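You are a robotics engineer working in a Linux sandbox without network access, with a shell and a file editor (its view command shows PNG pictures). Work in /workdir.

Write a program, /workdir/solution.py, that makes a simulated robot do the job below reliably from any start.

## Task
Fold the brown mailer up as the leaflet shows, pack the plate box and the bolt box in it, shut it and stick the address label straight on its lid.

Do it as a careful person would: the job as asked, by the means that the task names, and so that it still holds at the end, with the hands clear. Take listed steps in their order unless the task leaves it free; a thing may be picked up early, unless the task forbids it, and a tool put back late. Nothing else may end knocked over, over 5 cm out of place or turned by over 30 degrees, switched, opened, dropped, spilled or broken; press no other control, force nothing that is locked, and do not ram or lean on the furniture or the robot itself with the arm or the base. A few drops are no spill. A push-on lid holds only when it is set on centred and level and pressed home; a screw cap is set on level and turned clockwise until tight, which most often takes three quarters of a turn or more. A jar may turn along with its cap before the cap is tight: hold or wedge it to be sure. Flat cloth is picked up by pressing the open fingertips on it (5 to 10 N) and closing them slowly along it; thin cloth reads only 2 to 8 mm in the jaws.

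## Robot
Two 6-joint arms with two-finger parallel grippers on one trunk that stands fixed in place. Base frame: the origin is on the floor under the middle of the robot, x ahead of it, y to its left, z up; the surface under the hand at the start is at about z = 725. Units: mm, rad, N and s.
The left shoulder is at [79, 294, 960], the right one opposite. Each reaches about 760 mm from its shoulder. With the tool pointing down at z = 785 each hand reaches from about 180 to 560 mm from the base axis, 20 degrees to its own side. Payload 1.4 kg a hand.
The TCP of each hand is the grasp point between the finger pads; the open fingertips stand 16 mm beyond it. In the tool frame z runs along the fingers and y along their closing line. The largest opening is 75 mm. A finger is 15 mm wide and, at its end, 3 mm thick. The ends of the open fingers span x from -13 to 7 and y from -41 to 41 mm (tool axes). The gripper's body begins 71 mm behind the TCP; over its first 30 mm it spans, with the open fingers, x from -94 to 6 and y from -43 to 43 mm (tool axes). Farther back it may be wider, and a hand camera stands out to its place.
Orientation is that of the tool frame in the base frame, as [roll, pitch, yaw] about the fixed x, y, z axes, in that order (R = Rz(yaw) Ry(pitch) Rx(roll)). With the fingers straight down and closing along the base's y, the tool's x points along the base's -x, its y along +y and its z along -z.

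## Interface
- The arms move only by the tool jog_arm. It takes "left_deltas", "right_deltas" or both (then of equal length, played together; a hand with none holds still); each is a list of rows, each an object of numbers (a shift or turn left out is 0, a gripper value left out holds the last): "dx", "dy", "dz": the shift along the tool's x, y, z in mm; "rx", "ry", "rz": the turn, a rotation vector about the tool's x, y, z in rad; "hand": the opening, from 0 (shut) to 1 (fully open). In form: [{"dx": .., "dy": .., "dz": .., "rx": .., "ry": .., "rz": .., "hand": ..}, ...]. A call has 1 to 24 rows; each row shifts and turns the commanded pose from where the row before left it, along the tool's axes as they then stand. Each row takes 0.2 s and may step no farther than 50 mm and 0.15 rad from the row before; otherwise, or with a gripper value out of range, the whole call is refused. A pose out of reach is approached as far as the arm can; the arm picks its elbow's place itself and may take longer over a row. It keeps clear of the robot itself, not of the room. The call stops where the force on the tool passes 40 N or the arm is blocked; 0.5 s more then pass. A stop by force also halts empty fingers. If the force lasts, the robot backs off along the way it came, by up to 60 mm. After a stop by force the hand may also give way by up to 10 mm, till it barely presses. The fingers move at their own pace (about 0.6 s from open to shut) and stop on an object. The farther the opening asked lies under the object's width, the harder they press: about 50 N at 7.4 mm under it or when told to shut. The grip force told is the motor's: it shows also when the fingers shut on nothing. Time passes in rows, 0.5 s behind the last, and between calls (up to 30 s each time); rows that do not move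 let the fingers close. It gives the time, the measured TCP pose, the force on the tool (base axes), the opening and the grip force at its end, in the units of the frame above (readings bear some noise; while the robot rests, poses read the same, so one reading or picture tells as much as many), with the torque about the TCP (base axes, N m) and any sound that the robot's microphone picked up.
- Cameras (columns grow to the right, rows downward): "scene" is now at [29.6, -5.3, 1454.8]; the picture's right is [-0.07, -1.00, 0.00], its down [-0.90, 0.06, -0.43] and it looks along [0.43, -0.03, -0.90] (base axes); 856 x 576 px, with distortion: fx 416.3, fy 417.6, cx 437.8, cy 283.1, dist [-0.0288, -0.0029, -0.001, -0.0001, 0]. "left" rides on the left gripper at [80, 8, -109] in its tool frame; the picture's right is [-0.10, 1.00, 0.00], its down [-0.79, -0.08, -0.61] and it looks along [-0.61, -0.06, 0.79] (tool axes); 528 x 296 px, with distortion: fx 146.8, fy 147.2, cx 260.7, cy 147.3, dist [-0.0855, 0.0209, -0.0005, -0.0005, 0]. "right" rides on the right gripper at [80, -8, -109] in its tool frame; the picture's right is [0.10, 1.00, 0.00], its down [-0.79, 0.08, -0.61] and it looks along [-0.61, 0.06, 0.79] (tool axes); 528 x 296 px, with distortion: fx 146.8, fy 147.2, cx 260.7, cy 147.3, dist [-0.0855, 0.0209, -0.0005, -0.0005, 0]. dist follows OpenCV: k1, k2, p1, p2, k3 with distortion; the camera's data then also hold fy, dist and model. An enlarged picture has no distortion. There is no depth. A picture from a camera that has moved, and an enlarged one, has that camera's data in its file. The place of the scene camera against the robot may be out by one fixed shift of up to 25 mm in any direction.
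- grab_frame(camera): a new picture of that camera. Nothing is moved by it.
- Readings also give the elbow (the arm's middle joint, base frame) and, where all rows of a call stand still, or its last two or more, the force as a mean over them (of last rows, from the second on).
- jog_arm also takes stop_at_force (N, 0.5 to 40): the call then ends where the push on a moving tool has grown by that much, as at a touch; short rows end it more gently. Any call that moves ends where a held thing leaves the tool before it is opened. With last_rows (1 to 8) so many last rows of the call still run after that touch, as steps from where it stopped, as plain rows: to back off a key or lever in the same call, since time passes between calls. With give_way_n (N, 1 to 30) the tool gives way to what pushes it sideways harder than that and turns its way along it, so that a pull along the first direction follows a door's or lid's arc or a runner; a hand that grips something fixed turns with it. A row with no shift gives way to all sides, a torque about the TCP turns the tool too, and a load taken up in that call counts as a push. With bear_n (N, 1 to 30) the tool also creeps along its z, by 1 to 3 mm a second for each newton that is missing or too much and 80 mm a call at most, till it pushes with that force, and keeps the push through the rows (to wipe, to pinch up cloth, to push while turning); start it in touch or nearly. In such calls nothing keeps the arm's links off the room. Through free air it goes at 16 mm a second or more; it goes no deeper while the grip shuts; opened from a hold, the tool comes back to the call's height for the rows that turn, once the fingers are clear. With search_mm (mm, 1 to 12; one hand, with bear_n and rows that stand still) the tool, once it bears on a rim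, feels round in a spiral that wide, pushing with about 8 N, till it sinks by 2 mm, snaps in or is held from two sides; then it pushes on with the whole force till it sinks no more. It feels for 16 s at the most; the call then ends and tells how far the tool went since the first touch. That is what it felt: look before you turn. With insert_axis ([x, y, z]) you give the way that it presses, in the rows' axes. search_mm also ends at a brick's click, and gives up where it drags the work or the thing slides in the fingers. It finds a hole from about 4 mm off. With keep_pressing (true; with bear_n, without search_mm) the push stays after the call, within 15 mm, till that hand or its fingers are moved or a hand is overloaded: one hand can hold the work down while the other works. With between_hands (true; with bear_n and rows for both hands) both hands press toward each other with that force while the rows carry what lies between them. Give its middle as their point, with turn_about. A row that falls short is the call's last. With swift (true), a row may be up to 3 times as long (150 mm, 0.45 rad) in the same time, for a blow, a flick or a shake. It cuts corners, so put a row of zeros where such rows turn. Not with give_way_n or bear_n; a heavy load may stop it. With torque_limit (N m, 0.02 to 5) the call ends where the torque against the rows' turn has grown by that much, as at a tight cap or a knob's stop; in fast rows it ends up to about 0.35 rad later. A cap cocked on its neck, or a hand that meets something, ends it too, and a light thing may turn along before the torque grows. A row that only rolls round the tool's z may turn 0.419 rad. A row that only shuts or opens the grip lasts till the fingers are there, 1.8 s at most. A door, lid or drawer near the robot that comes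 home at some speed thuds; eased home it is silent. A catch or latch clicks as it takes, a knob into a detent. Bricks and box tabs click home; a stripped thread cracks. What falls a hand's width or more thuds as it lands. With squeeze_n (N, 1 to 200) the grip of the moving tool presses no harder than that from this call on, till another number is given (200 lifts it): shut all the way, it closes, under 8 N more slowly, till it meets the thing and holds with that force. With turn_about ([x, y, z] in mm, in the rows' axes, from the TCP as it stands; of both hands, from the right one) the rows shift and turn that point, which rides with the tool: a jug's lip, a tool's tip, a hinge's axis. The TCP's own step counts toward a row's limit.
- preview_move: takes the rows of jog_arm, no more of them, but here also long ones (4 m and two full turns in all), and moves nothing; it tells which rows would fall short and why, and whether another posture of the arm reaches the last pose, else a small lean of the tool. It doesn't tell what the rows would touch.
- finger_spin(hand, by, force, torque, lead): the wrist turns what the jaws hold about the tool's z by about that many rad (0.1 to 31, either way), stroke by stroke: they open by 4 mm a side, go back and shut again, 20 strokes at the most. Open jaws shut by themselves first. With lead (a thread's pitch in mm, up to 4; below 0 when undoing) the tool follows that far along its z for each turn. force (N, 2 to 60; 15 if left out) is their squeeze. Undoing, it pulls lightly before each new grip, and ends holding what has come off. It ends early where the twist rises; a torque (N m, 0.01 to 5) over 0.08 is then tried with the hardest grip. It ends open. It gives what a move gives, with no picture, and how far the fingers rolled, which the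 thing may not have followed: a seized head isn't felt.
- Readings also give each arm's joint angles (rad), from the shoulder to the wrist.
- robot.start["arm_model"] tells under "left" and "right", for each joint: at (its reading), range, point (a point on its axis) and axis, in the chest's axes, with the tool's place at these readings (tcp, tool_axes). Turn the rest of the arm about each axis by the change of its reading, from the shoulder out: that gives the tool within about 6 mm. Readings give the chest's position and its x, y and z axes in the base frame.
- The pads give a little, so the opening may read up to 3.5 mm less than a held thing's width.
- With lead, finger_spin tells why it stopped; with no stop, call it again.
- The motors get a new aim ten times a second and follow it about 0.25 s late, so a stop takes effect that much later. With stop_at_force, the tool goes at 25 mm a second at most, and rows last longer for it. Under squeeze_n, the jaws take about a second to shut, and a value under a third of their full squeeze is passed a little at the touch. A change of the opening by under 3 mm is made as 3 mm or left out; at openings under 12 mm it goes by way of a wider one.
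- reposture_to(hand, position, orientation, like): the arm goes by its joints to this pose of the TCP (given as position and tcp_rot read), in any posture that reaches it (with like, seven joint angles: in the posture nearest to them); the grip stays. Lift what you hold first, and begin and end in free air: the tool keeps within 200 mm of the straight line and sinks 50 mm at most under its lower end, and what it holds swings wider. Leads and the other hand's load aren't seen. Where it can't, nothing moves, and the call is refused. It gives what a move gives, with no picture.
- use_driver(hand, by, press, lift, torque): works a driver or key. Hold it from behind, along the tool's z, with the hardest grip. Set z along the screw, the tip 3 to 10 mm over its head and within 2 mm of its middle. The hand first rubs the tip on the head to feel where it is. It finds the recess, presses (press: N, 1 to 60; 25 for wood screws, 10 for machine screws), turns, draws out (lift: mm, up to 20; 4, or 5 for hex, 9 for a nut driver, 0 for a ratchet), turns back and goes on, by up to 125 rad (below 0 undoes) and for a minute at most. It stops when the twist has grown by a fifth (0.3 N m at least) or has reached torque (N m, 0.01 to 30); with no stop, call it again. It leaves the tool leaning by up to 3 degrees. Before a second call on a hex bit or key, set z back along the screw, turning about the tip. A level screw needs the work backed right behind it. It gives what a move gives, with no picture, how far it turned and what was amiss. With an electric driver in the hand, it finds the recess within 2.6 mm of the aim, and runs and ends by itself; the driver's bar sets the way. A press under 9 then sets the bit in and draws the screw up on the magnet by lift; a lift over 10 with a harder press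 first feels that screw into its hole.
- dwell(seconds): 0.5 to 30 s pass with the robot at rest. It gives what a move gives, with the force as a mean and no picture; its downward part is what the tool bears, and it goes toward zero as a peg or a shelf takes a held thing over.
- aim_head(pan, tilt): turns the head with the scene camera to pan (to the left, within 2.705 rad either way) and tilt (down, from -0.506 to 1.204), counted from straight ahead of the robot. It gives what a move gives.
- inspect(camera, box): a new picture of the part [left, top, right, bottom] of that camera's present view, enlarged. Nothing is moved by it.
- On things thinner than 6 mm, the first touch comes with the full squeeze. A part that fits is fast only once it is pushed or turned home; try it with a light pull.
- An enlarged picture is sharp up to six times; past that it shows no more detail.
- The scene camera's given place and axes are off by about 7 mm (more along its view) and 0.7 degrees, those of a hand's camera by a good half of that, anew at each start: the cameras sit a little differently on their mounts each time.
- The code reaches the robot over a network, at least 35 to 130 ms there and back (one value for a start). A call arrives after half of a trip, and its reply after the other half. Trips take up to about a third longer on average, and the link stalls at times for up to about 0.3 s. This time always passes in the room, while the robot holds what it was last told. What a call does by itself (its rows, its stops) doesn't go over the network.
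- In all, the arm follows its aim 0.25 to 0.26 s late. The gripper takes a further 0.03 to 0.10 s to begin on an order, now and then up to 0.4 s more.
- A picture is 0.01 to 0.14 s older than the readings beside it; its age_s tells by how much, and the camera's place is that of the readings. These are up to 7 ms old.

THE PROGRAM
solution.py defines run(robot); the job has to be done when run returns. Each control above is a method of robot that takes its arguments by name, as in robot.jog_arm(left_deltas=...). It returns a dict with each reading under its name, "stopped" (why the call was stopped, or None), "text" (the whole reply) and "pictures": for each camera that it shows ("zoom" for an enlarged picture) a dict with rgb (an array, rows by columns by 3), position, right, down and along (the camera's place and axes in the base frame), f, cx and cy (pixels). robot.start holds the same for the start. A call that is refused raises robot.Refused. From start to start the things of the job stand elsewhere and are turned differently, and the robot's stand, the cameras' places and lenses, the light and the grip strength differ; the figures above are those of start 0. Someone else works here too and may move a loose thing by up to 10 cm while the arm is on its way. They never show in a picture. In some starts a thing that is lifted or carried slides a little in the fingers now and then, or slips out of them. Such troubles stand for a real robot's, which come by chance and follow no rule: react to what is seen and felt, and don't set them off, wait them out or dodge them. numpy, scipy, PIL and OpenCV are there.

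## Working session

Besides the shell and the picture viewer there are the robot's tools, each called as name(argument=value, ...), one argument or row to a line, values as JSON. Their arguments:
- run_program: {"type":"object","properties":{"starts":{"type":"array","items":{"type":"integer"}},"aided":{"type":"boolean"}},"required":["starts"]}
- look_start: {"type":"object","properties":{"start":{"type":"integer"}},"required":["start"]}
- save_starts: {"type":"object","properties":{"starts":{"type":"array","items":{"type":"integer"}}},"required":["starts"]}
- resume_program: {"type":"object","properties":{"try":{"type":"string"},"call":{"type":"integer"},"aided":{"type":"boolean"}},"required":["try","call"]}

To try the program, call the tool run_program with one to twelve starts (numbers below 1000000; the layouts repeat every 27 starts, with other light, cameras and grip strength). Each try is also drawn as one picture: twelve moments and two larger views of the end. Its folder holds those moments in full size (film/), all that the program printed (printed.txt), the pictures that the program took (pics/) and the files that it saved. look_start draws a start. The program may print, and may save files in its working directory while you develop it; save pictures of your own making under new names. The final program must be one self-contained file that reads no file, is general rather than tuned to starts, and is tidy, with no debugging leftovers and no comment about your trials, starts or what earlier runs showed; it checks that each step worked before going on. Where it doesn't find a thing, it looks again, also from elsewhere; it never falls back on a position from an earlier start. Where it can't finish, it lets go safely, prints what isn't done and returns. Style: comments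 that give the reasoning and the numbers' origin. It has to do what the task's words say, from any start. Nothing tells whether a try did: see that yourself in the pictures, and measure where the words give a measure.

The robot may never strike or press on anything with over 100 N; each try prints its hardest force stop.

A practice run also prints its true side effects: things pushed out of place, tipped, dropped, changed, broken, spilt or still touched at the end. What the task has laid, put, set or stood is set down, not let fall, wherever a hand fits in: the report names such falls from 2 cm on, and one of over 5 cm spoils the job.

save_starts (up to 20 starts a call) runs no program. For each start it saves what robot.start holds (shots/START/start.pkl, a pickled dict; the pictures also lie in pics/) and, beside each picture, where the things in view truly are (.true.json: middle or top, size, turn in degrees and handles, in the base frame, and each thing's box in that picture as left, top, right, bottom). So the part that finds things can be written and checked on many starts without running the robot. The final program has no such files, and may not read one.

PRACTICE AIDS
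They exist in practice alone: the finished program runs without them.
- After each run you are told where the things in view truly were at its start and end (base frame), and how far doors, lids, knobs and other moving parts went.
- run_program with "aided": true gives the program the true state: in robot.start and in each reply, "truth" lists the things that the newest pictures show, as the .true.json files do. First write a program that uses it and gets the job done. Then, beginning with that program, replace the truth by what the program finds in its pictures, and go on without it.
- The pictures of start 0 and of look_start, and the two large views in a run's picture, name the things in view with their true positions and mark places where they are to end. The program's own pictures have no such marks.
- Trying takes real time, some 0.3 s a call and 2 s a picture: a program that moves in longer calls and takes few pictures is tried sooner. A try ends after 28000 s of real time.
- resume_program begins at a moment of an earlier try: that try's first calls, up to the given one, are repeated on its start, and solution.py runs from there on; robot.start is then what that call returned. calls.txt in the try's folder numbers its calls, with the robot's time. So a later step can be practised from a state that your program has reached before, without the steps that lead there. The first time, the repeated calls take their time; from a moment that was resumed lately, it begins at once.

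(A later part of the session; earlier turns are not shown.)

```bash
cd /workdir; wc -l src/*.py; cat src/a_base.py src/b_mailer.py
```

```text
   280 src/a_base.py
   106 src/b_mailer.py
   161 src/c_rig.py
   317 src/d_see.py
   133 src/e_things.py
    52 src/f_label.py
   228 src/g_moves.py
   223 src/m_job.py
   254 src/n_place.py
   267 src/o_fold.py
   212 src/p_pack.py
    66 src/q_shut.py
    95 src/r_label.py
   157 src/s_steps.py
    14 src/z_run.py
  2565 total
import contextlib
import itertools
import re

import cv2
import numpy as np
from scipy import ndimage
from scipy.spatial import cKDTree
from scipy.spatial.transform import Rotation

UP = np.array([0.0, 0.0, 1.0])
HANDS = ("left", "right")
OTHER = {"left": "right", "right": "left"}
# The sign of the mailer's x on each hand's side (x runs to the robot's right, y to the lid).
SIDE = {"left": -1, "right": 1}


class GiveUp(Exception):
    """The job cannot go on; the text says what is not done."""


class Blocked(Exception):
    """A move ended before its last row."""


# ---------------------------------------------------------------- geometry

def vec(*v):
    return np.array(v, float)


def unit(v):
    return v / np.maximum(np.linalg.norm(v, axis=-1, keepdims=True), 1e-12)


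def turn(rotvec):
    return cv2.Rodrigues(np.asarray(rotvec, float))[0]


def rotvec(R):
    return Rotation.from_matrix(R).as_rotvec()


def sin(deg):
    return np.sin(np.radians(deg))


def cos(deg):
    return np.cos(np.radians(deg))


def wrap(deg):
    return (deg + 180) % 360 - 180


def yawed(deg):
    return Rotation.from_rotvec(np.radians(deg)[..., None] * UP).as_matrix()


def axes(z, x):
    """The tool attitude with its fingers along z and its camera side as near to x as can be."""
    z = unit(np.asarray(z, float))
    x = unit(x - z * (x @ z))
    return np.column_stack([x, np.cross(z, x), z])


def pointing(azimuth, tilt, camera):
    """Fingers `tilt` degrees off straight down towards `azimuth`, the camera on the side `camera`."""
    return axes(vec(cos(azimuth) * sin(tilt), sin(azimuth) * sin(tilt), -cos(tilt)),
                vec(cos(camera), sin(camera), 0))


class Frame:
    """A place on the table, or an array of them: an origin and a turn about the vertical."""

    def __init__(self, origin, yaw):
        self.origin, self.yaw = np.asarray(origin, float), np.asarray(yaw, float)
        self.R = yawed(self.yaw)

    def __call__(self, *p):
        return self.origin + (self.R @ np.asarray(p[0] if len(p) == 1 else p, float)[..., None])[..., 0]

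    def __getitem__(self, index):
        return Frame(self.origin[index], self.yaw[index])

    def local(self, p):
        return ((np.asarray(p, float) - self.origin)[..., None, :] @ self.R)[..., 0, :]

    def inverse(self):
        return Frame(self.local(np.zeros(3)), -self.yaw)


def cheapest_chain(costs, links):
    """One option for each station, such that their costs and those of the links between them sum to least."""
    total, choices = costs[0], []
    for cost in costs[1:]:
        ways = total + links
        choices.append(ways.argmin(1))
        total = cost + ways.min(1)
    chain = [total.argmin()]
    for choice in choices[::-1]:
        chain.insert(0, choice[chain[0]])
    return chain, total.min()


# ---------------------------------------------------------------- the arms

# The middle of the shut fingertips in the tool frame (task sheet: 16 mm beyond the TCP).
TIP = vec(1, 0, 16)
OPEN = 75.0
# The edge of the gripper's body behind the fingers' straight side (task sheet).
PALM = vec(6, 0, -71)


def fingertip(R, towards, opening=OPEN):
    """The tool point at the tip of that finger which lies towards the given direction. The tip is
    12 mm wide, so a leaning finger stands on its lower corner."""
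    return TIP + vec(-6 * np.clip(R[2, 0] / 0.15, -1, 1), np.sign(R[:, 1] @ towards) * (opening / 2 + 1), 0)


def leading(R, push):
    """The point of the shut fingertips (12 by 5 mm) that comes first in the direction `push`."""
    return TIP + np.clip(unit(push) @ R / 0.3, -1, 1) * (6, 2.5, 0)


def _attitudes(step=13):
    tilts = np.arange(0, 80, step)
    ways = [(a, t) for t in tilts for a in np.linspace(0, 360, int(360 * sin(t) / step) + 1, endpoint=False)]
    return np.array([pointing(a, t, a) @ yawed(roll) for a, t in ways for roll in range(0, 360, 20)])


# All attitudes with the fingers pointing below the level, and what it costs to swing from one to another.
ATTITUDES = _attitudes()
SWING = np.degrees(np.arccos(np.clip((np.inner(*[ATTITUDES.reshape(-1, 9).astype(np.float32)] * 2) - 1) / 2, -1, 1)))
SWING_COST = np.where(SWING < 25, 0.02 * SWING ** 2, np.inf)


class Aim:
    """A waypoint, or an array of them: tool point `at` on `point` with attitude R, exerting `force` there."""

    def __init__(self, point, R, opening=None, force=None, at=TIP):
        self.point, self.R, self.opening, self.at = np.asarray(point, float), R, opening, at
        self.force = np.zeros(3) if force is None else np.asarray(force, float)

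    @property
    def tcp(self):
        return self.point - self.R @ self.at

    def moved(self, shift, opening=None, force=None):
        return Aim(self.point + shift, self.R, self.opening if opening is None else opening, force, self.at)

    def placed(self, frame):
        """The same waypoint, given in `frame` (or in each of many), in base coordinates."""
        return Aim(frame(self.point), frame.R @ self.R, self.opening, frame.R @ self.force, self.at)


class Arm:
    """Kinematics of one arm, with its link lengths taken from robot.start["arm_model"]."""

    JOINTS = [0, 1, 3, 4, 5, 6]       # the third of the seven readings is no joint and stays 0
    # N m per rad: the torque read over how far each joint stays behind its command.
    # The links bend by another 6 % of that, which only the hand's camera shows.
    STIFFNESS = vec(80, 80, 80, 10, 10, 10) / 1.06

    # What the calibration may find, as standard deviations: offsets of the six joints (degrees), a shift
    # of the whole arm (mm), and the hand camera's shift (mm) and turn (degrees) on its mount.
    SLACK = vec(1, 1, 1, 4, 4, 4, 10, 10, 10, 3, 3, 3, 0.4, 0.4, 0.4)

    def __init__(self, model, chest):
        self.errors = np.zeros(len(self.SLACK))
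        self.load = np.zeros((0, 4))       # balls that fill what the hand carries
        pick = lambda key: np.array(model[key], float)[self.JOINTS]
        self.rest, self.range = pick("at"), pick("range")
        self.points, self.axes = pick("point") + chest, unit(pick("axis"))
        self.crosses = np.cross(np.eye(3), self.axes[:, None])
        self.tcp = np.array(model["tcp"]) + chest
        u, _, v = np.linalg.svd(np.array(model["tool_axes"]).T)
        self.R = u @ v
        # With all joints at zero the arm stands upright, which lays its lengths bare.
        p, R, pts, axs = self.chain(np.zeros(6))
        self.sign = -np.sign(axs[0, 2])
        self.foot, self.shoulder = pts[0], pts[1]
        self.upper = np.linalg.norm(pts[2] - pts[1])
        fore = pts[3] - pts[2]
        self.fore, self.crank = np.linalg.norm(fore), np.arctan2(fore[0], fore[2])
        wrist = vec(pts[5, 0], pts[4, 1], pts[4, 2])
        self.neck, self.wrist = np.linalg.norm(wrist - pts[3]), R.T @ (wrist - p)

    def chain(self, q):
        """TCP poses and the joints' points and axes, for joint angles of any leading shape."""
        R, t, pts, axs = np.eye(3) + 0 * q[..., :1, None], 0 * q[..., :3], [], []
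        for i, (point, axis, cross) in enumerate(zip(self.points, self.axes, self.crosses)):
            pts.append(R @ point + t)
            axs.append(R @ axis)
            angle = q[..., i, None, None] - self.rest[i]
            R = R + R @ (np.sin(angle) * cross + (1 - np.cos(angle)) * (cross @ cross))
            t = pts[-1] - R @ point
        return R @ self.tcp + t, R @ self.R, np.stack(pts, -2), np.stack(axs, -2)

    def solve(self, p, R, true=True):
        """Joint readings for true (or read) TCP poses of any leading shape, their least distance from a
        limit (negative if out of reach), and the places of shoulder, elbow, wrist pitch joint and wrist."""
        dot = lambda a, b: (a * b).sum(-1)
        offsets, shift = np.radians(self.errors[:6]) * true, self.errors[6:9] * true
        wrist = p - shift + R @ self.wrist
        azimuth = np.arctan2(wrist[..., 1] - self.foot[1], wrist[..., 0] - self.foot[0])
        out = np.stack([np.cos(azimuth), np.sin(azimuth), 0 * azimuth], -1)
        across = np.cross(UP, out)
        z, x = R[..., 2], R[..., 0]
        pitch = np.arctan2(dot(z, out), z[..., 2]) % (2 * np.pi)
        neck = np.sin(pitch)[..., None] * out + np.cos(pitch)[..., None] * UP
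        joint = wrist - self.neck * neck
        shoulder = vec(*self.foot[:2], self.shoulder[2]) + (self.shoulder[0] - self.foot[0]) * out
        r, h = dot(joint - shoulder, out), (joint - shoulder)[..., 2]
        bend = (r * r + h * h - self.upper ** 2 - self.fore ** 2) / (2 * self.upper * self.fore)
        gamma = np.arccos(np.clip(bend, -1, 1))
        q2 = np.arctan2(r, h) - np.arctan2(self.fore * np.sin(gamma), self.upper + self.fore * np.cos(gamma))
        q3 = gamma - self.crank
        x0 = np.cos(pitch)[..., None] * out - np.sin(pitch)[..., None] * UP
        q = np.stack([-self.sign * azimuth, q2, q3, pitch - q2 - q3,
                      np.arccos(np.clip(-self.sign * dot(z, across), -1, 1)),
                      -self.sign * np.arctan2(dot(np.cross(x0, x), z), dot(x0, x))], -1) - offsets
        margin = np.minimum(q - self.range[:, 0], self.range[:, 1] - q).min(-1)
        # A nearly stretched elbow counts as a limit too: there the arm cannot push along itself.
        margin = np.minimum(margin, 3 * (0.94 - bend))
        elbow = shoulder + self.upper * (np.sin(q2)[..., None] * out + np.cos(q2)[..., None] * UP)
        return q, margin, np.stack([shoulder, elbow, joint, wrist], -2) + shift

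    def place(self, q, errors=None):
        """The true pose at these joint readings."""
        errors = self.errors if errors is None else errors
        p, R = self.chain(q + np.radians(errors[:6]))[:2]
        return p + errors[6:9], R

    def true(self, p, R, errors=None):
        """The true pose for a pose as it is read."""
        q = self.solve(p, R, False)[0]
        (p0, R0), (p1, R1) = self.chain(q)[:2], self.place(q, errors)
        return p + p1 - p0, R1 @ R0.T @ R

    def command(self, aim):
        """The pose to command so that the soft joints, once bent, give the aim's pose and force."""
        q = self.solve(aim.tcp, aim.R)[0]
        p0, R0, pts, axs = self.chain(q + np.radians(self.errors[:6]))
        levers = np.cross(axs, (aim.point - self.errors[6:9])[..., None, :] - pts)
        p1, R1 = self.chain(q + (levers * aim.force[..., None, :]).sum(-1) / 1000 / self.STIFFNESS)[:2]
        return aim.tcp + p1 - p0 - self.errors[6:9], R1 @ np.swapaxes(R0, -1, -2) @ aim.R


def hand_balls(opening):
    """Balls (x, y, z, radius; tool frame) that fill fingers, slide, motor and camera."""
    finger = [(1, 1, 13, 3), (-4, 3, 0, 6), (-2, 4, -15, 7), (-20, 4, -12, 6), (-2, 7, -32, 9),
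              (-22, 7, -32, 9), (-42, 6, -32, 8)]
    balls = [(x, s * (opening / 2 + y), z, r) for x, y, z, r in finger for s in (-1, 1)]
    balls += [(x, s * (opening / 2 + 10), -58, 13) for x in (-6, -32, -58, -85) for s in (-1, 1)]
    balls += [(x, y, -86, 20) for x in (-12, -44, -76) for y in (-26, 0, 26)]
    balls += [(-44, 0, -120, 34), (-44, 0, -166, 40), (10, 0, -127, 9), (35, 0, -127, 9),
              (60, 0, -127, 9), (86, 0, -126, 22)]
    return np.array(balls, float)


LINKS = 11       # so many of an arm's balls, the last, fill the wrist's motor and the links


def arm_balls(arm, p, R, opening):
    """Centres (leading shape of p, ball, 3) and radii of the balls that fill a whole arm."""
    hand = np.vstack([hand_balls(opening), arm.load])
    joints = arm.solve(p, R)[2]
    t = np.linspace(0.2, 1, 5)[:, None]
    links = [joints[..., i, None, :] * (1 - t) + joints[..., i + 1, None, :] * t for i in (0, 1)]
    shoulder, elbow, joint, wrist = np.moveaxis(joints, -2, 0)
    motor = wrist + 65 * unit(np.cross(wrist - joint, np.cross(elbow - shoulder, joint - elbow)))
    centres = p[..., None, :] + hand[:, :3] @ np.swapaxes(R, -1, -2)
    return np.concatenate([centres, motor[..., None, :]] + links, -2), np.r_[hand[:, 3], 35, np.full(10, 42.0)]


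def gap(a, b):
    """The least distance between two sets of balls."""
    distance = np.linalg.norm(a[0][..., :, None, :] - b[0][..., None, :, :], axis=-1)
    return (distance - a[1][:, None] - b[1]).min((-1, -2))


# ---------------------------------------------------------------- the mailer

CARD = 3.0


def _blank():
    """The die-cut blank, measured off a rectified picture (mm; x along the box, y to the lid).
    name: (parent, a point of its crease, the way it lies from there, outline)."""
    both = lambda half: half + [(-x, y) for x, y in half[::-1]]
    notch = [(11, -124), (8, -117), (3, -113.5)]
    panels = {
        "base": (None, None, None, both([(108, -62), (108, 62)])),
        "front": ("base", (0, -62), (0, -1), both([(105.5, -62), (105.5, -124)] + notch)),
        "back": ("base", (0, 62), (0, 1), both([(105, 62), (105, 124.6)])),
        "lid": ("back", (0, 124.6), (0, 1), both([(97, 124.6), (97, 243)])),
        "tuck": ("lid", (0, 243), (0, 1), both([(92.5, 243), (92.5, 282), (90, 291), (83, 298), (73, 301)])),
    }
    ear = [(105, 64), (159, 64), (163, 68), (163, 106), (138, 120), (105, 121.5)]
    wing = [(97, 128), (108, 130), (120, 138), (134, 153), (151, 177), (151, 220), (97, 238)]
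    for hand, s in SIDE.items():
        flap = lambda parent, x, outline: (parent, (s * x, 0), (s, 0), [(s * a, b) for a, b in outline])
        panels.update({
            f"{hand} front ear": flap("front", 105, [(x, -y) for x, y in ear]),
            f"{hand} back ear": flap("back", 105, ear),
            f"{hand} wing": flap("lid", 96.5, wing),
            f"{hand} outer": flap("base", 108, [(108, -63), (171, -63), (171, 63), (108, 63)]),
            f"{hand} top": flap(f"{hand} outer", 171, [(171, -59), (177.4, -59), (177.4, 59), (171, 59)]),
            f"{hand} inner": flap(f"{hand} top", 177.4, [(177.4, -59), (240, -56), (240, 56), (177.4, 59)]),
        })
    return panels


PANELS = _blank()


class Hinge:
    """A crease through `point`; its flap lies along `flat` at 0 degrees and along `raised` at 90."""

    def __init__(self, point, flat, raised=UP):
        self.point, self.flat, self.raised = np.asarray(point, float), np.asarray(flat, float), raised

    def along(self, angle):
        return self.flat * cos(angle) + self.raised * sin(angle)

    def normal(self, angle):
        return self.along(angle + 90)

    def at(self, angle, radius, behind=0.0):
        """A point `radius` out on the flap and `behind` it on the side that pushes it on."""
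        return self.point + radius * self.along(angle) - behind * self.normal(angle)

    def astride(self, angle, side, lean):
        """The attitude of fingers that point down both faces of the flap at `angle`. They lean by `lean`
        towards `side`, a way along the crease; the camera is on the other side."""
        return axes(side * sin(lean) - self.along(angle) * cos(lean), -side)


def panel_poses(angles):
    """For each panel the (R, t) that takes points of the flat blank to their folded places."""
    poses = {}
    for name, (parent, point, way, _) in PANELS.items():
        if parent is None:
            poses[name] = np.eye(3), vec(0, 0, CARD / 2)
            continue
        R, t = poses[parent]
        Q, pivot = turn(vec(way[1], -way[0], 0) * np.radians(angles.get(name, 0.0))), vec(*point, 0)
        poses[name] = R @ Q, t + R @ (pivot - Q @ pivot)
    return poses


def locked_shape(hands):
    return {f"{hand} {name}": angle for hand in hands for name, angle in (("outer", 90.0), ("top", 88.0), ("inner", 92.0))}


def crease(name, angles, x=0.0, y=0.0):
    """The named panel's crease as it now stands (mailer frame), taken at blank position x or y."""
    parent, point, way, _ = PANELS[name]
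    R, t = panel_poses(angles)[parent]
    return Hinge(R @ vec(point[0] or x, point[1] or y, 0) + t, R @ vec(*way, 0), R @ UP)


def outside(angles, panel, x, y, behind=0.0):
    """Where the blank's point x, y lies on the panel's outer face (or `behind` it), and the inward normal."""
    R, t = panel_poses(angles)[panel]
    return R @ vec(x, y, -CARD / 2 - behind) + t, R @ UP


def _samples(outline, pitch=8):
    outline = np.array(outline, np.float32)
    low, high = outline.min(0), outline.max(0)
    grid = [(x, y) for x in np.arange(low[0], high[0], pitch) for y in np.arange(low[1], high[1], pitch)]
    points = [p for p in grid if cv2.pointPolygonTest(outline, (float(p[0]), float(p[1])), True) > 3]
    for a, b in zip(outline, np.roll(outline, -1, 0)):
        points += list(np.linspace(a, b, int(np.linalg.norm(b - a) / pitch) + 1, endpoint=False))
    return np.c_[np.array(points), np.zeros(len(points))]


SAMPLES = {name: _samples(panel[3]) for name, panel in PANELS.items()}


def card_points(angles, names=PANELS):
    """Points all over the folded card (mailer frame)."""
    poses = panel_poses(angles)
    return np.vstack([SAMPLES[name] @ poses[name][0].T + poses[name][1] for name in names])
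```

```bash
cd /workdir; cat src/c_rig.py src/d_see.py
```

```text
# ---------------------------------------------------------------- moving the hands

class Rig:
    """Both arms. The robot takes relative rows only, so the commanded poses are kept here."""

    def __init__(self, robot):
        self.robot, self.reading = robot, robot.start
        chest = np.array(robot.start["chest position"], float)
        self.arms = {h: Arm(robot.start["arm_model"][h], chest) for h in HANDS}
        self.commanded = {h: self.read(h) for h in HANDS}
        self.mounts = {h: (robot.start["pictures"][h]["position"] - self.read(h)[0]) @ self.read(h)[1] for h in HANDS}
        self.aims = {h: self.here(h) for h in HANDS}
        self.clicks, self.adrift = 0, set()

    def read(self, hand):
        return (np.array(self.reading[hand + "_position"], float),
                Rotation.from_euler("xyz", self.reading[hand + "_tcp_rot"]).as_matrix())

    def pose(self, hand):
        return self.arms[hand].true(*self.read(hand))

    def camera_error(self, hand, read, errors=None):
        """The rigid motion (R, t) from where the hand's camera is said to be to where it is."""
        arm = self.arms[hand]
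        errors = arm.errors if errors is None else errors
        p, R = arm.true(*read, errors)
        Q = R @ turn(np.radians(errors[12:])) @ read[1].T
        return Q, p + R @ (self.mounts[hand] + errors[9:12]) - Q @ (read[0] + read[1] @ self.mounts[hand])

    def tip(self, hand, at=TIP):
        p, R = self.pose(hand)
        return p + R @ at

    def here(self, hand, at=TIP):
        return Aim(self.tip(hand, at), self.pose(hand)[1], at=at)

    def force(self, hand):
        """The force on the tool."""
        return np.array(self.reading[hand + "_ft_force"], float)

    def opening(self, hand):
        return self.reading[hand + "_gripper_width"]

    def squeeze(self, hand):
        return self.reading[hand + "_gripper_force"]

    def call(self, control, **arguments):
        try:
            self.reading = getattr(self.robot, control)(**arguments)
        except self.robot.Refused as reason:
            self.aims = {h: self.here(h) for h in HANDS}
            raise Blocked(reason) from None
        self.clicks += self.reading["text"].count("click")

    def rows(self, goals, step, swing):
        """Cuts the way through `goals` ({hand: (position, attitude, opening)}) into rows.
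        Each comes with the commanded poses that it leads to."""
        now, rows = dict(self.commanded), []
        for goal in goals:
            start = dict(now)
            turns = {h: rotvec(start[h][1].T @ goal[h][1]) for h in goal}
            count = int(np.ceil(max(1, *(max(np.linalg.norm(goal[h][0] - start[h][0]) / step,
                                             np.linalg.norm(turns[h]) / swing) - 1e-6 for h in goal))))
            for share in np.arange(1, count + 1) / count:
                row = {}
                for h, (end, _, opening) in goal.items():
                    p, R = start[h][0] + (end - start[h][0]) * share, start[h][1] @ turn(turns[h] * share)
                    delta = np.r_[now[h][1].T @ (p - now[h][0]), rotvec(now[h][1].T @ R)]
                    row[h] = dict(zip(("dx", "dy", "dz", "rx", "ry", "rz"), map(float, delta)))
                    if opening is not None:
                        row[h]["hand"] = float(np.clip(opening / OPEN, 0, 1))
                    now[h] = p, R
                rows.append((row, dict(now)))
        return rows

    def go(self, paths, step=30.0, swing=0.13, **options):
        """Plays {hand: aim or list of aims} together, `step` mm and `swing` rad a row at the most."""
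        paths = {h: path if isinstance(path, list) else [path] for h, path in paths.items()}
        aims = [{h: path[min(i, len(path) - 1)] for h, path in paths.items()} for i in range(max(map(len, paths.values())))]
        rows = self.rows([{h: (*self.arms[h].command(a), a.opening) for h, a in both.items()} for both in aims], step, swing)
        while rows:
            self.call("jog_arm", **{h + "_deltas": [row[h] for row, _ in rows[:24]] for h in rows[0][0]}, **options)
            stopped, short = self.reading["stopped"], re.search(r"out of reach.*?row (\d+)", self.reading["text"])
            if not stopped and not short:
                self.commanded, rows = rows[:24][-1][1], rows[24:]
                continue
            # A stop changes the commands of both hands, and so does a row that falls short.
            self.wait(1.5)
            self.commanded, self.adrift = {h: self.reckoned(h) for h in HANDS}, set(HANDS)
            if not stopped or "held thing left" not in stopped:
                self.aims = {h: self.here(h) for h in HANDS}
                raise Blocked(stopped or "a pose is out of reach")
            # Card that springs out from between the fingers is no reason to stop.
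            rest = rows[int(re.search(r"row (\d+)", stopped)[1]) - 1:]
            rows = self.rows([{h: (*poses[h], OPEN * row[h]["hand"] if "hand" in row.get(h, ()) else None) for h in HANDS}
                              for row, poses in rest], step, swing)
        self.aims.update(aims[-1])

    def reckoned(self, hand):
        """The hand's command, roughly: the load that is read stems from how far each joint trails it."""
        arm, (p, R) = self.arms[hand], self.read(hand)
        q = arm.solve(p, R, False)[0]
        p0, R0, pts, axs = arm.chain(q)
        torques = np.cross(axs, p0 - pts) @ self.force(hand) / 1000 + axs @ self.reading[hand + "_wrist_torque"]
        p1, R1 = arm.chain(q - torques / arm.STIFFNESS / 1.06)[:2]
        return p + p1 - p0, R1 @ R0.T @ R

    def reset(self, hand):
        """Gives a hand in free air its present pose as its command, which is then known exactly again."""
        pose = self.read(hand)
        self.call("reposture_to", hand=hand, position=self.reading[hand + "_position"],
                  orientation=self.reading[hand + "_tcp_rot"], like=self.reading[hand + "_joint angles"])
        self.commanded[hand] = pose
        self.adrift.remove(hand)

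    def settle(self, hand, aim):
        """Goes to an aim in free air and makes up for sag and friction. Gives a function that does so for
        other aims nearby."""
        shift, spin = np.zeros(3), np.zeros(3)
        mend = lambda a: Aim(a.point + shift, turn(spin) @ a.R, a.opening, a.force, a.at)
        for _ in range(4):
            self.go({hand: mend(aim)}, step=15)
            miss, twist = aim.point - self.tip(hand, aim.at), rotvec(aim.R @ self.pose(hand)[1].T)
            if np.linalg.norm(miss) < 1.2 and np.linalg.norm(twist) < 0.012:
                break
            shift, spin = np.clip(shift + 0.8 * miss, -15, 15), np.clip(spin + 0.8 * twist, -0.08, 0.08)
        return mend

    def wait(self, seconds):
        self.call("dwell", seconds=seconds)

    def touch(self, hand, aim):
        """Lowers the tool point from where it is onto the surface at `aim`; gives the height read there."""
        self.go({hand: [aim.moved(12 * UP), aim.moved(-2 * UP), aim.moved(-4 * UP, force=-3 * UP)]}, step=7)
        return self.tip(hand, aim.at)[2]

    def press(self, hand, aim, force):
        """Stands the hand on `aim` with a downward force. The arm is stiff that way, so the full force is
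        fed forward from the pose read in a light touch, not from the pose aimed at."""
        self.go({hand: [aim.moved(6 * UP), aim, aim.moved(0, force=-9 * UP)]}, step=8)
        self.go({hand: self.here(hand, aim.at).moved(0, aim.opening, -force * UP)}, step=6)

    def balls(self, hand, aim=None, opening=None):
        aim = aim or self.aims[hand]
        return arm_balls(self.arms[hand], aim.tcp, aim.R, self.opening(hand) if opening is None else opening)

    def margin(self, hand, p, R):
        """How far poses are from the arm's limits (rad). The robot refuses poses with any part of the
        hand within 170 mm of the trunk's middle plane; 100 mm from there count as one radian."""
        balls = hand_balls(OPEN)
        ahead = (p[..., None, 0] + R[..., 0, :] @ balls[:, :3].T - balls[:, 3]).min(-1)
        return np.minimum(self.arms[hand].solve(p, R)[1], (ahead - 160) / 100)

    def glide(self, hand, start, end):
        """Waypoints from one aim to another with all joints turning evenly, which keeps off their limits."""
        arm = self.arms[hand]
        a, b = arm.solve(start.tcp, start.R)[0], arm.solve(end.tcp, end.R)[0]
        poses = [arm.place(q) for q in np.linspace(a, b, int(max(np.abs(b - a).max() / 0.1, np.linalg.norm(end.tcp - start.tcp) / 25)) + 2)[1:-1]]
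        return [Aim(p + R @ TIP, R, end.opening) for p, R in poses] + [end]


# ---------------------------------------------------------------- pictures

class View:
    """A picture with its camera. `balls` are the parts of the robot that may hide things in it, as may `card`."""

    def __init__(self, picture, balls, error=(np.eye(3), np.zeros(3)), card=None):
        rgb = cv2.GaussianBlur(picture["rgb"].astype(np.float32), (0, 0), 0.7)
        total = rgb.sum(-1) + 30
        # Card differs from table and robot by its warm hue, in shadows too; its faces differ by light.
        self.rgb, self.warm, self.light = rgb, (rgb[..., 0] - rgb[..., 2]) / total, np.log(total)
        self.size = vec(rgb.shape[1], rgb.shape[0])
        u, _, v = np.linalg.svd(np.column_stack([picture[k] for k in ("right", "down", "along")]))
        self.told = np.array(picture["position"], float), u @ v
        self.eye, self.R, self.balls = error[0] @ self.told[0] + error[1], error[0] @ self.told[1], balls
        self.focal, self.centre = vec(picture["f"], picture.get("fy", picture["f"])), vec(picture["cx"], picture["cy"])
        self.dist = np.array(picture.get("dist", np.zeros(5)), float)
        self.card = card

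    def project(self, points):
        p = (points - self.eye) @ self.R
        x, y = np.moveaxis(p[..., :2] / np.maximum(p[..., 2:], 1e-3), -1, 0)
        k1, k2, p1, p2, k3 = self.dist
        r2 = x * x + y * y
        g = 1 + np.minimum(r2, 6) * (k1 + np.minimum(r2, 6) * k2)
        bent = np.stack([x * g + 2 * p1 * x * y + p2 * (r2 + 2 * x * x), y * g + p1 * (r2 + 2 * y * y) + 2 * p2 * x * y], -1)
        return np.clip(self.centre + self.focal * bent, -9999, 9999)

    def rays(self, pixels):
        seen = (np.asarray(pixels, float).reshape(-1, 1, 2) - self.centre) / self.focal
        flat = cv2.undistortPointsIter(seen, np.eye(3), self.dist, None, None, (3, 30, 1e-6)).reshape(-1, 2)
        return unit(np.c_[flat, np.ones(len(flat))] @ self.R.T)

    def on_level(self, pixels, z):
        rays = self.rays(pixels)
        return self.eye + rays * ((z - self.eye[2]) / rays[:, 2:])

    def sample(self, image, pixels):
        """The image's values at pixels of shape (rows, columns, 2)."""
        return cv2.remap(image, pixels.astype(np.float32), None, cv2.INTER_LINEAR, borderMode=cv2.BORDER_REPLICATE)

    def shows(self, points, margin=4):
        """Which points lie in the picture, with no part of the robot before them."""
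        pixels, sight = self.project(points), points - self.eye
        inside = ((pixels > 4) & (pixels < self.size - 5)).all(-1) & (sight @ self.R[:, 2] > 15)
        centres, radii = self.balls[0] - self.eye, self.balls[1] + margin
        far = np.linalg.norm(centres, axis=1) > radii + 12      # the camera's own housing hides nothing
        centres, radii, length = centres[far], radii[far], np.linalg.norm(sight, axis=-1)[:, None]
        along = np.clip(sight @ centres.T / length, 0, length)
        squared = (centres ** 2).sum(1) - 2 * along * (sight @ centres.T / length) + along ** 2
        if self.card is not None:
            inside &= self.card.cast(self.eye, unit(sight)).min(1) > length[:, 0] - 5
        return inside & (squared > radii ** 2).all(1)

    def move(self, shift, rotation):
        self.eye, self.R = self.eye + shift, turn(rotation) @ self.R

    def error(self):
        """The rigid motion from where the camera was said to be to where it is now taken to be."""
        Q = self.R @ self.told[1].T
        return Q, self.eye - Q @ self.told[0]

    def gradient(self, points, normals):
        """How the points' pictures move along the picture's `normals` per mm in space."""
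        steps = self.project(points[:, None] + 0.1 * np.eye(3)) - self.project(points)[:, None]
        return (steps * normals[:, None]).sum(-1) / 0.1

    def profiles(self, image, pixels, normals, reach):
        """The image's slope across edges, from `reach` pixels inside to as many outside."""
        across = np.arange(-reach - 1, reach + 2)[:, None] * normals[:, None]
        along = normals[:, None, ::-1] * (1, -1)
        values = sum(self.sample(image, pixels[:, None] + across + k * along) for k in (-1.5, 0, 1.5)) / 3
        return values[:, 2:] - values[:, :-2]


def peaks(strength, reach):
    """The place (pixels from the middle) and height of the best peak in each row, near ones preferred."""
    offsets = np.arange(-reach, reach + 1)
    top = np.zeros_like(strength)
    top[:, 1:-1] = strength[:, 1:-1] * (strength[:, 1:-1] >= np.maximum(strength[:, :-2], strength[:, 2:]))
    best = np.clip((np.minimum(top, 4) * np.exp(-0.7 * (offsets / reach) ** 2)).argmax(1), 1, 2 * reach - 1)
    a, b, c = (strength[np.arange(len(best)), best + k] for k in (-1, 0, 1))
    return offsets[best] + np.clip(0.5 * (c - a) / np.maximum(2 * b - a - c, 1e-6), -1, 1), top[np.arange(len(best)), best]


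# ---------------------------------------------------------------- seeing the mailer

NAMES = list(PANELS)
CREASES = NAMES[1:]


def _outlines(pitch=5):
    """Points along every panel's outline: panel, place, outward direction; and the panels as a map."""
    rows, chart = [], np.zeros((len(NAMES), 900, 1000), np.uint8)
    for i, name in enumerate(NAMES):
        outline = np.array(PANELS[name][3], float)
        cv2.fillPoly(chart[i], [np.round((outline + (250, 135)) * 2).astype(np.int32)], 1)
        sense = np.sign(cv2.contourArea(outline.astype(np.float32), True))
        for a, b in zip(outline, np.roll(outline, -1, 0)):
            count = int(np.linalg.norm(b - a) / pitch) + 1
            out = sense * unit(b - a)[::-1] * (1, -1)
            rows += [(i, *(a + (b - a) * (k + 0.5) / count), 0, *out, 0) for k in range(count)]
    rows = np.array(rows)
    return rows[:, 0].astype(int), rows[:, 1:4], rows[:, 4:], chart


RIM_PANEL, RIM_POINT, RIM_OUT, CHART = _outlines()
# CARRIES[i, j]: turning crease j moves panel i.
CARRIES = np.zeros((len(NAMES), len(NAMES)), bool)
for _i, _name in enumerate(NAMES[1:], 1):
    CARRIES[_i] = CARRIES[NAMES.index(PANELS[_name][0])] | (np.arange(len(NAMES)) == _i)


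class Card:
    """The mailer in a given place and shape, as a camera would see it."""

    def __init__(self, frame, angles):
        poses = panel_poses(angles)
        self.frame, self.angles = frame, angles
        self.R = np.array([frame.R @ poses[name][0] for name in NAMES])
        self.t = np.array([frame(poses[name][1]) for name in NAMES])

    def cast(self, eye, rays):
        """Distances along the rays to every panel (inf for a miss), as rays by panels."""
        origin = np.einsum("pji,pj->pi", self.R, eye - self.t)
        way = np.einsum("pji,nj->npi", self.R, rays)
        distance = -origin[:, 2] / (way[..., 2] + 1e-12)
        cell = np.clip((origin[:, :2] + way[..., :2] * distance[..., None] + (250, 135)) * 2 + 0.5, 0, (999, 899)).astype(int)
        hit = CHART[np.arange(len(NAMES)), cell[..., 1], cell[..., 0]] * (distance > 0)
        return np.where(hit, distance, np.inf)

    def rim(self, view):
        """The outline points that show as edges: their numbers, places, pixels and outward normals
        in the picture, and whether other card lies behind them."""
        R = self.R[RIM_PANEL]
        points = np.einsum("nij,nj->ni", R, RIM_POINT) + self.t[RIM_PANEL]
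        out, face = np.einsum("nij,nj->ni", R, RIM_OUT), R[..., 2]
        rays = unit(points - view.eye)
        aside = unit(np.cross(rays, np.cross(face, out)) + 1e-9)
        aside *= np.sign((aside * out).sum(1, keepdims=True))
        # Of the card's two faces, the one that reaches farther out makes the outline.
        points = points + CARD / 2 * np.sign((aside * face).sum(1, keepdims=True)) * face
        length = np.linalg.norm(points - view.eye, axis=1)
        keep = np.flatnonzero(view.shows(points) & (np.abs((rays * face).sum(1)) > 0.08))
        points, aside, length, panel = points[keep], aside[keep], length[keep], RIM_PANEL[keep]
        inside = self.cast(view.eye, unit(points - 2.5 * aside - view.eye))
        inside[np.arange(len(keep)), panel] = np.inf
        outside = self.cast(view.eye, unit(points + 3 * aside - view.eye))
        behind, depth = outside.argmin(1), outside.min(1)
        flush = (np.abs(depth - length) < 12) & (np.abs((self.R[behind, :, 2] * face[keep]).sum(1)) > 0.9)
        good = (inside.min(1) > length - 5) & (depth > length - 8) & ~flush & ((behind != panel) | np.isinf(depth))
        keep, points, aside = keep[good], points[good], aside[good]
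        pixels = view.project(points)
        along = unit(view.project(points + np.cross(face, out)[keep]) - pixels + 1e-9)
        normals = along[:, ::-1] * (1, -1)
        normals *= np.sign(((view.project(points + aside) - pixels) * normals).sum(1, keepdims=True))
        return keep, points, pixels, normals, np.isfinite(depth[good])

    def edges(self, view, reach):
        """The rim, and for each of its points how edge-like the picture is along its normal (1: just so)."""
        keep, points, pixels, normals, on_card = self.rim(view)
        if not len(keep):
            return keep, points, normals, np.zeros((0, 2 * reach + 1))
        # Across a card's edge the hue falls by about 0.08 within two pixels, the light changes by 10 % or more.
        hue = -view.profiles(view.warm, pixels, normals, reach) / 0.025
        light = np.abs(view.profiles(view.light, pixels, normals, reach)) / 0.05
        return keep, points, normals, np.where(on_card[:, None], np.minimum(light, 2 + 0.1 * light), hue)

    def motion(self, keep, points):
        """How the points move with x, y, yaw and each crease angle (mm per mm or degree)."""
        axis = np.array([self.R[i] @ vec(PANELS[n][2][1], -PANELS[n][2][0], 0) for i, n in enumerate(CREASES, 1)])
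        pivot = np.array([self.R[i] @ vec(*PANELS[n][1], 0) + self.t[i] for i, n in enumerate(CREASES, 1)])
        folds = np.cross(axis, points[:, None] - pivot) * CARRIES[RIM_PANEL[keep], 1:, None]
        spin = np.cross(UP, points - self.frame.origin)[:, None]
        return np.concatenate([np.tile(np.eye(3)[:2], (len(keep), 1, 1)), np.radians(spin), np.radians(folds)], 1)


def fit_card(views, card, slack, reaches=(16, 12, 8, 5, 4, 3, 3)):
    """Fits place and shape of the card, and the cameras' poses, to the edges in the views.
    `slack` gives how uncertain each is: "place" and "camera" as (mm, degrees), creases in degrees.
    Returns the card, for each point of its outline whether it was found, and the remaining covariance."""
    mm, deg = slack.get("place", (0, 0))
    prior = [mm, mm, deg] + [slack.get(name, 0) for name in CREASES]
    own = len(prior)
    prior = np.array(prior + list(np.repeat(slack.get("camera", (0, 0)), 3)) * len(views), float) + 1e-4
    moved = np.zeros(len(prior))
    for reach in reaches:
        rows, errors, found = [], [], []
        for i, view in enumerate(views):
            keep, points, normals, strength = card.edges(view, reach)
            offset, height = peaks(strength, reach)
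            slope = view.gradient(points, normals)
            row = np.zeros((len(keep), len(prior)))
            row[:, :own] = (card.motion(keep, points) * slope[:, None]).sum(-1)
            row[:, own + 6 * i:own + 6 * i + 6] = np.c_[-slope, np.radians(np.cross(slope, points - view.eye))]
            # The outline is known to about 1 mm, and its picture to half a pixel.
            noise = np.hypot(0.5, np.linalg.norm(slope, axis=1))
            rows.append((row / noise[:, None])[height > 1])
            errors.append((offset / noise)[height > 1])
            found.append((height > 1) & (np.abs(offset) < 1.5 * noise))
        rows, errors, step = np.vstack(rows), np.concatenate(errors), np.zeros(len(prior))
        for scale in np.linspace(max(reach / 2, 1), max(reach / 6, 0.8), 4):
            # Neighbouring points err together, so four of them count as one.
            weight = 0.25 / (1 + ((errors - rows @ step) / scale) ** 2) ** 2
            normal = (rows.T * weight) @ rows + np.diag(prior ** -2.0)
            step = np.linalg.solve(normal, (rows.T * weight) @ errors - moved / prior ** 2)
        moved += step
        frame = Frame(card.frame.origin + vec(*step[:2], 0), card.frame.yaw + step[2])
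        card = Card(frame, {n: card.angles.get(n, 0.0) + d for n, d in zip(CREASES, step[3:])})
        for view, part in zip(views, step[own:].reshape(-1, 6)):
            view.move(part[:3], np.radians(part[3:]))
    return card, np.concatenate(found), np.linalg.inv(normal)


def share(found):
    """The share of an outline that was found; a short one counts for less."""
    return found.sum() / (len(found) + 10)


def likeliest(view, card, shapes):
    """The card in that of the `shapes` (angles of the same creases) which explains the view best."""
    best, carried = (-np.inf,), CARRIES[:, [NAMES.index(name) for name in shapes[0]]].any(1)
    slack = {name: 8 if name in shapes[0] else 4 for name in np.array(NAMES)[carried]}
    for shape in [{}] + shapes:
        fitted, found, _ = fit_card([view], Card(card.frame, {**card.angles, **shape}), slack, (24, 14, 8, 4, 4))
        # A chance edge lies at about 0.4 of all places; the shape that was expected wins a draw.
        best = max(best, ((found - 0.5).sum() + 2 * (not shape), fitted), key=lambda b: b[0])
    return best[1]


class Map:
    """A view redrawn as if from straight above, for things at height z; rows run along x, columns along y."""

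    LOW, HIGH = vec(140, -700), vec(900, 800)

    def __init__(self, view, z, cell):
        self.cell, self.z = cell, z
        x, y = np.meshgrid(*[np.arange(a, b, cell) for a, b in zip(self.LOW, self.HIGH)], indexing="ij")
        self.points = np.stack([x, y, 0 * x + z], -1)
        pixels = view.project(self.points)
        self.rgb, self.warm = view.sample(view.rgb, pixels), view.sample(view.warm, pixels)
        self.seen = view.shows(self.points.reshape(-1, 3)).reshape(x.shape)
        # Most of this part before the robot is bare table, which gives the camera's colour cast.
        self.middle = self.seen & (x > 320) & (x < 680) & (np.abs(y) < 550)


def locate_card(view, angles, z, yaws):
    """Searches the whole table for the card in the given shape, by its brown outline."""
    chart = Map(view, z + CARD, 4)
    warm = chart.warm - np.percentile(chart.warm[chart.middle], 35)
    brown = (np.clip(warm / 0.03 - 2, -1, 1) * chart.seen * (warm < 0.25)).astype(np.float32)
    best, half = (-np.inf,), 100
    for yaw in yaws:
        points = Frame(vec(400, 0, z), yaw)(card_points(angles))
        shadow = view.on_level(view.project(points), z + CARD)[:, :2] - (400, 0)
        mask = np.zeros((2 * half + 1,) * 2, np.uint8)
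        mask[tuple(np.clip(np.round(shadow / chart.cell).astype(int) + half, 0, 2 * half).T)] = 1
        mask = cv2.morphologyEx(mask, cv2.MORPH_CLOSE, np.ones((6, 6)))
        kernel = 2.0 * mask - cv2.dilate(mask, np.ones((13, 13)))
        score = cv2.filter2D(brown, -1, kernel.astype(np.float32), borderType=cv2.BORDER_CONSTANT) / np.abs(kernel).sum()
        cell = np.unravel_index(score.argmax(), score.shape)
        if score[cell] > best[0]:
            best = score[cell], Frame(chart.points[cell] - CARD * UP, yaw)
    return best[1]


class Calibration:
    """Finds the errors of both arms' readings from hand pictures of the flat blank. The blank's own place
    is part of the answer, so that hands and scene camera end up in one frame."""

    def __init__(self, rig, frame):
        self.rig, self.first, self.shots = rig, frame, []
        self.slack = np.r_[Arm.SLACK, Arm.SLACK, 15, 15, 1]
        self.found = np.zeros(len(self.slack))

    def frame(self, found=None):
        x, y, yaw = (self.found if found is None else found)[-3:]
        return Frame(self.first.origin + vec(x, y, 0), self.first.yaw + yaw)

    def errors(self, hand, found):
        return found[:-3].reshape(2, -1)[HANDS.index(hand)]

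    def add_view(self, hand, view, covariance):
        """Adds a hand picture whose pose has been fitted to the blank."""
        read, eye, R = self.rig.read(hand), self.frame().local(view.eye), self.frame().R.T @ view.R
        # Play in the joints adds about half a millimetre and a fifth of a degree to the picture's own doubt.
        white = np.linalg.inv(np.linalg.cholesky(covariance + np.diag(np.repeat((0.5, 0.2), 3) ** 2)))

        def miss(found):
            (Q, t), frame = self.rig.camera_error(hand, read, self.errors(hand, found)), self.frame(found)
            return white @ np.r_[frame(eye) - Q @ view.told[0] - t, np.degrees(rotvec(frame.R @ R @ (Q @ view.told[1]).T))]
        return self.add(miss)

    def add_touch(self, hand):
        """Adds that the hand's fingertips now stand on the blank."""
        read = self.rig.read(hand)

        def miss(found):
            p, R = self.rig.arms[hand].true(*read, self.errors(hand, found))
            return vec(((p + R @ TIP)[2] - self.first.origin[2] - CARD) / 0.5)
        return self.add(miss)

    def add(self, miss):
        """Takes in a function that gives a measurement's misses in standard deviations."""
        here = miss(self.found)
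        self.shots.append((miss, np.array([miss(self.found + 0.01 * d) - here for d in np.diag(self.slack)]).T / 0.01))
        slopes = np.vstack([slope for _, slope in self.shots])
        for scale in (50, 10, 6, 6):
            misses = [miss(self.found) for miss, _ in self.shots]
            weight = np.concatenate([0 * m + 1 / (1 + m @ m / scale ** 2) for m in misses])
            step = np.linalg.solve((slopes.T * weight) @ slopes + np.eye(len(self.slack)),
                                   (slopes.T * weight) @ np.concatenate(misses) + self.found / self.slack)
            self.found = self.found - step * self.slack
        for hand in HANDS:
            self.rig.arms[hand].errors = self.errors(hand, self.found)
        return np.array([np.linalg.norm(m) for m in misses])
```

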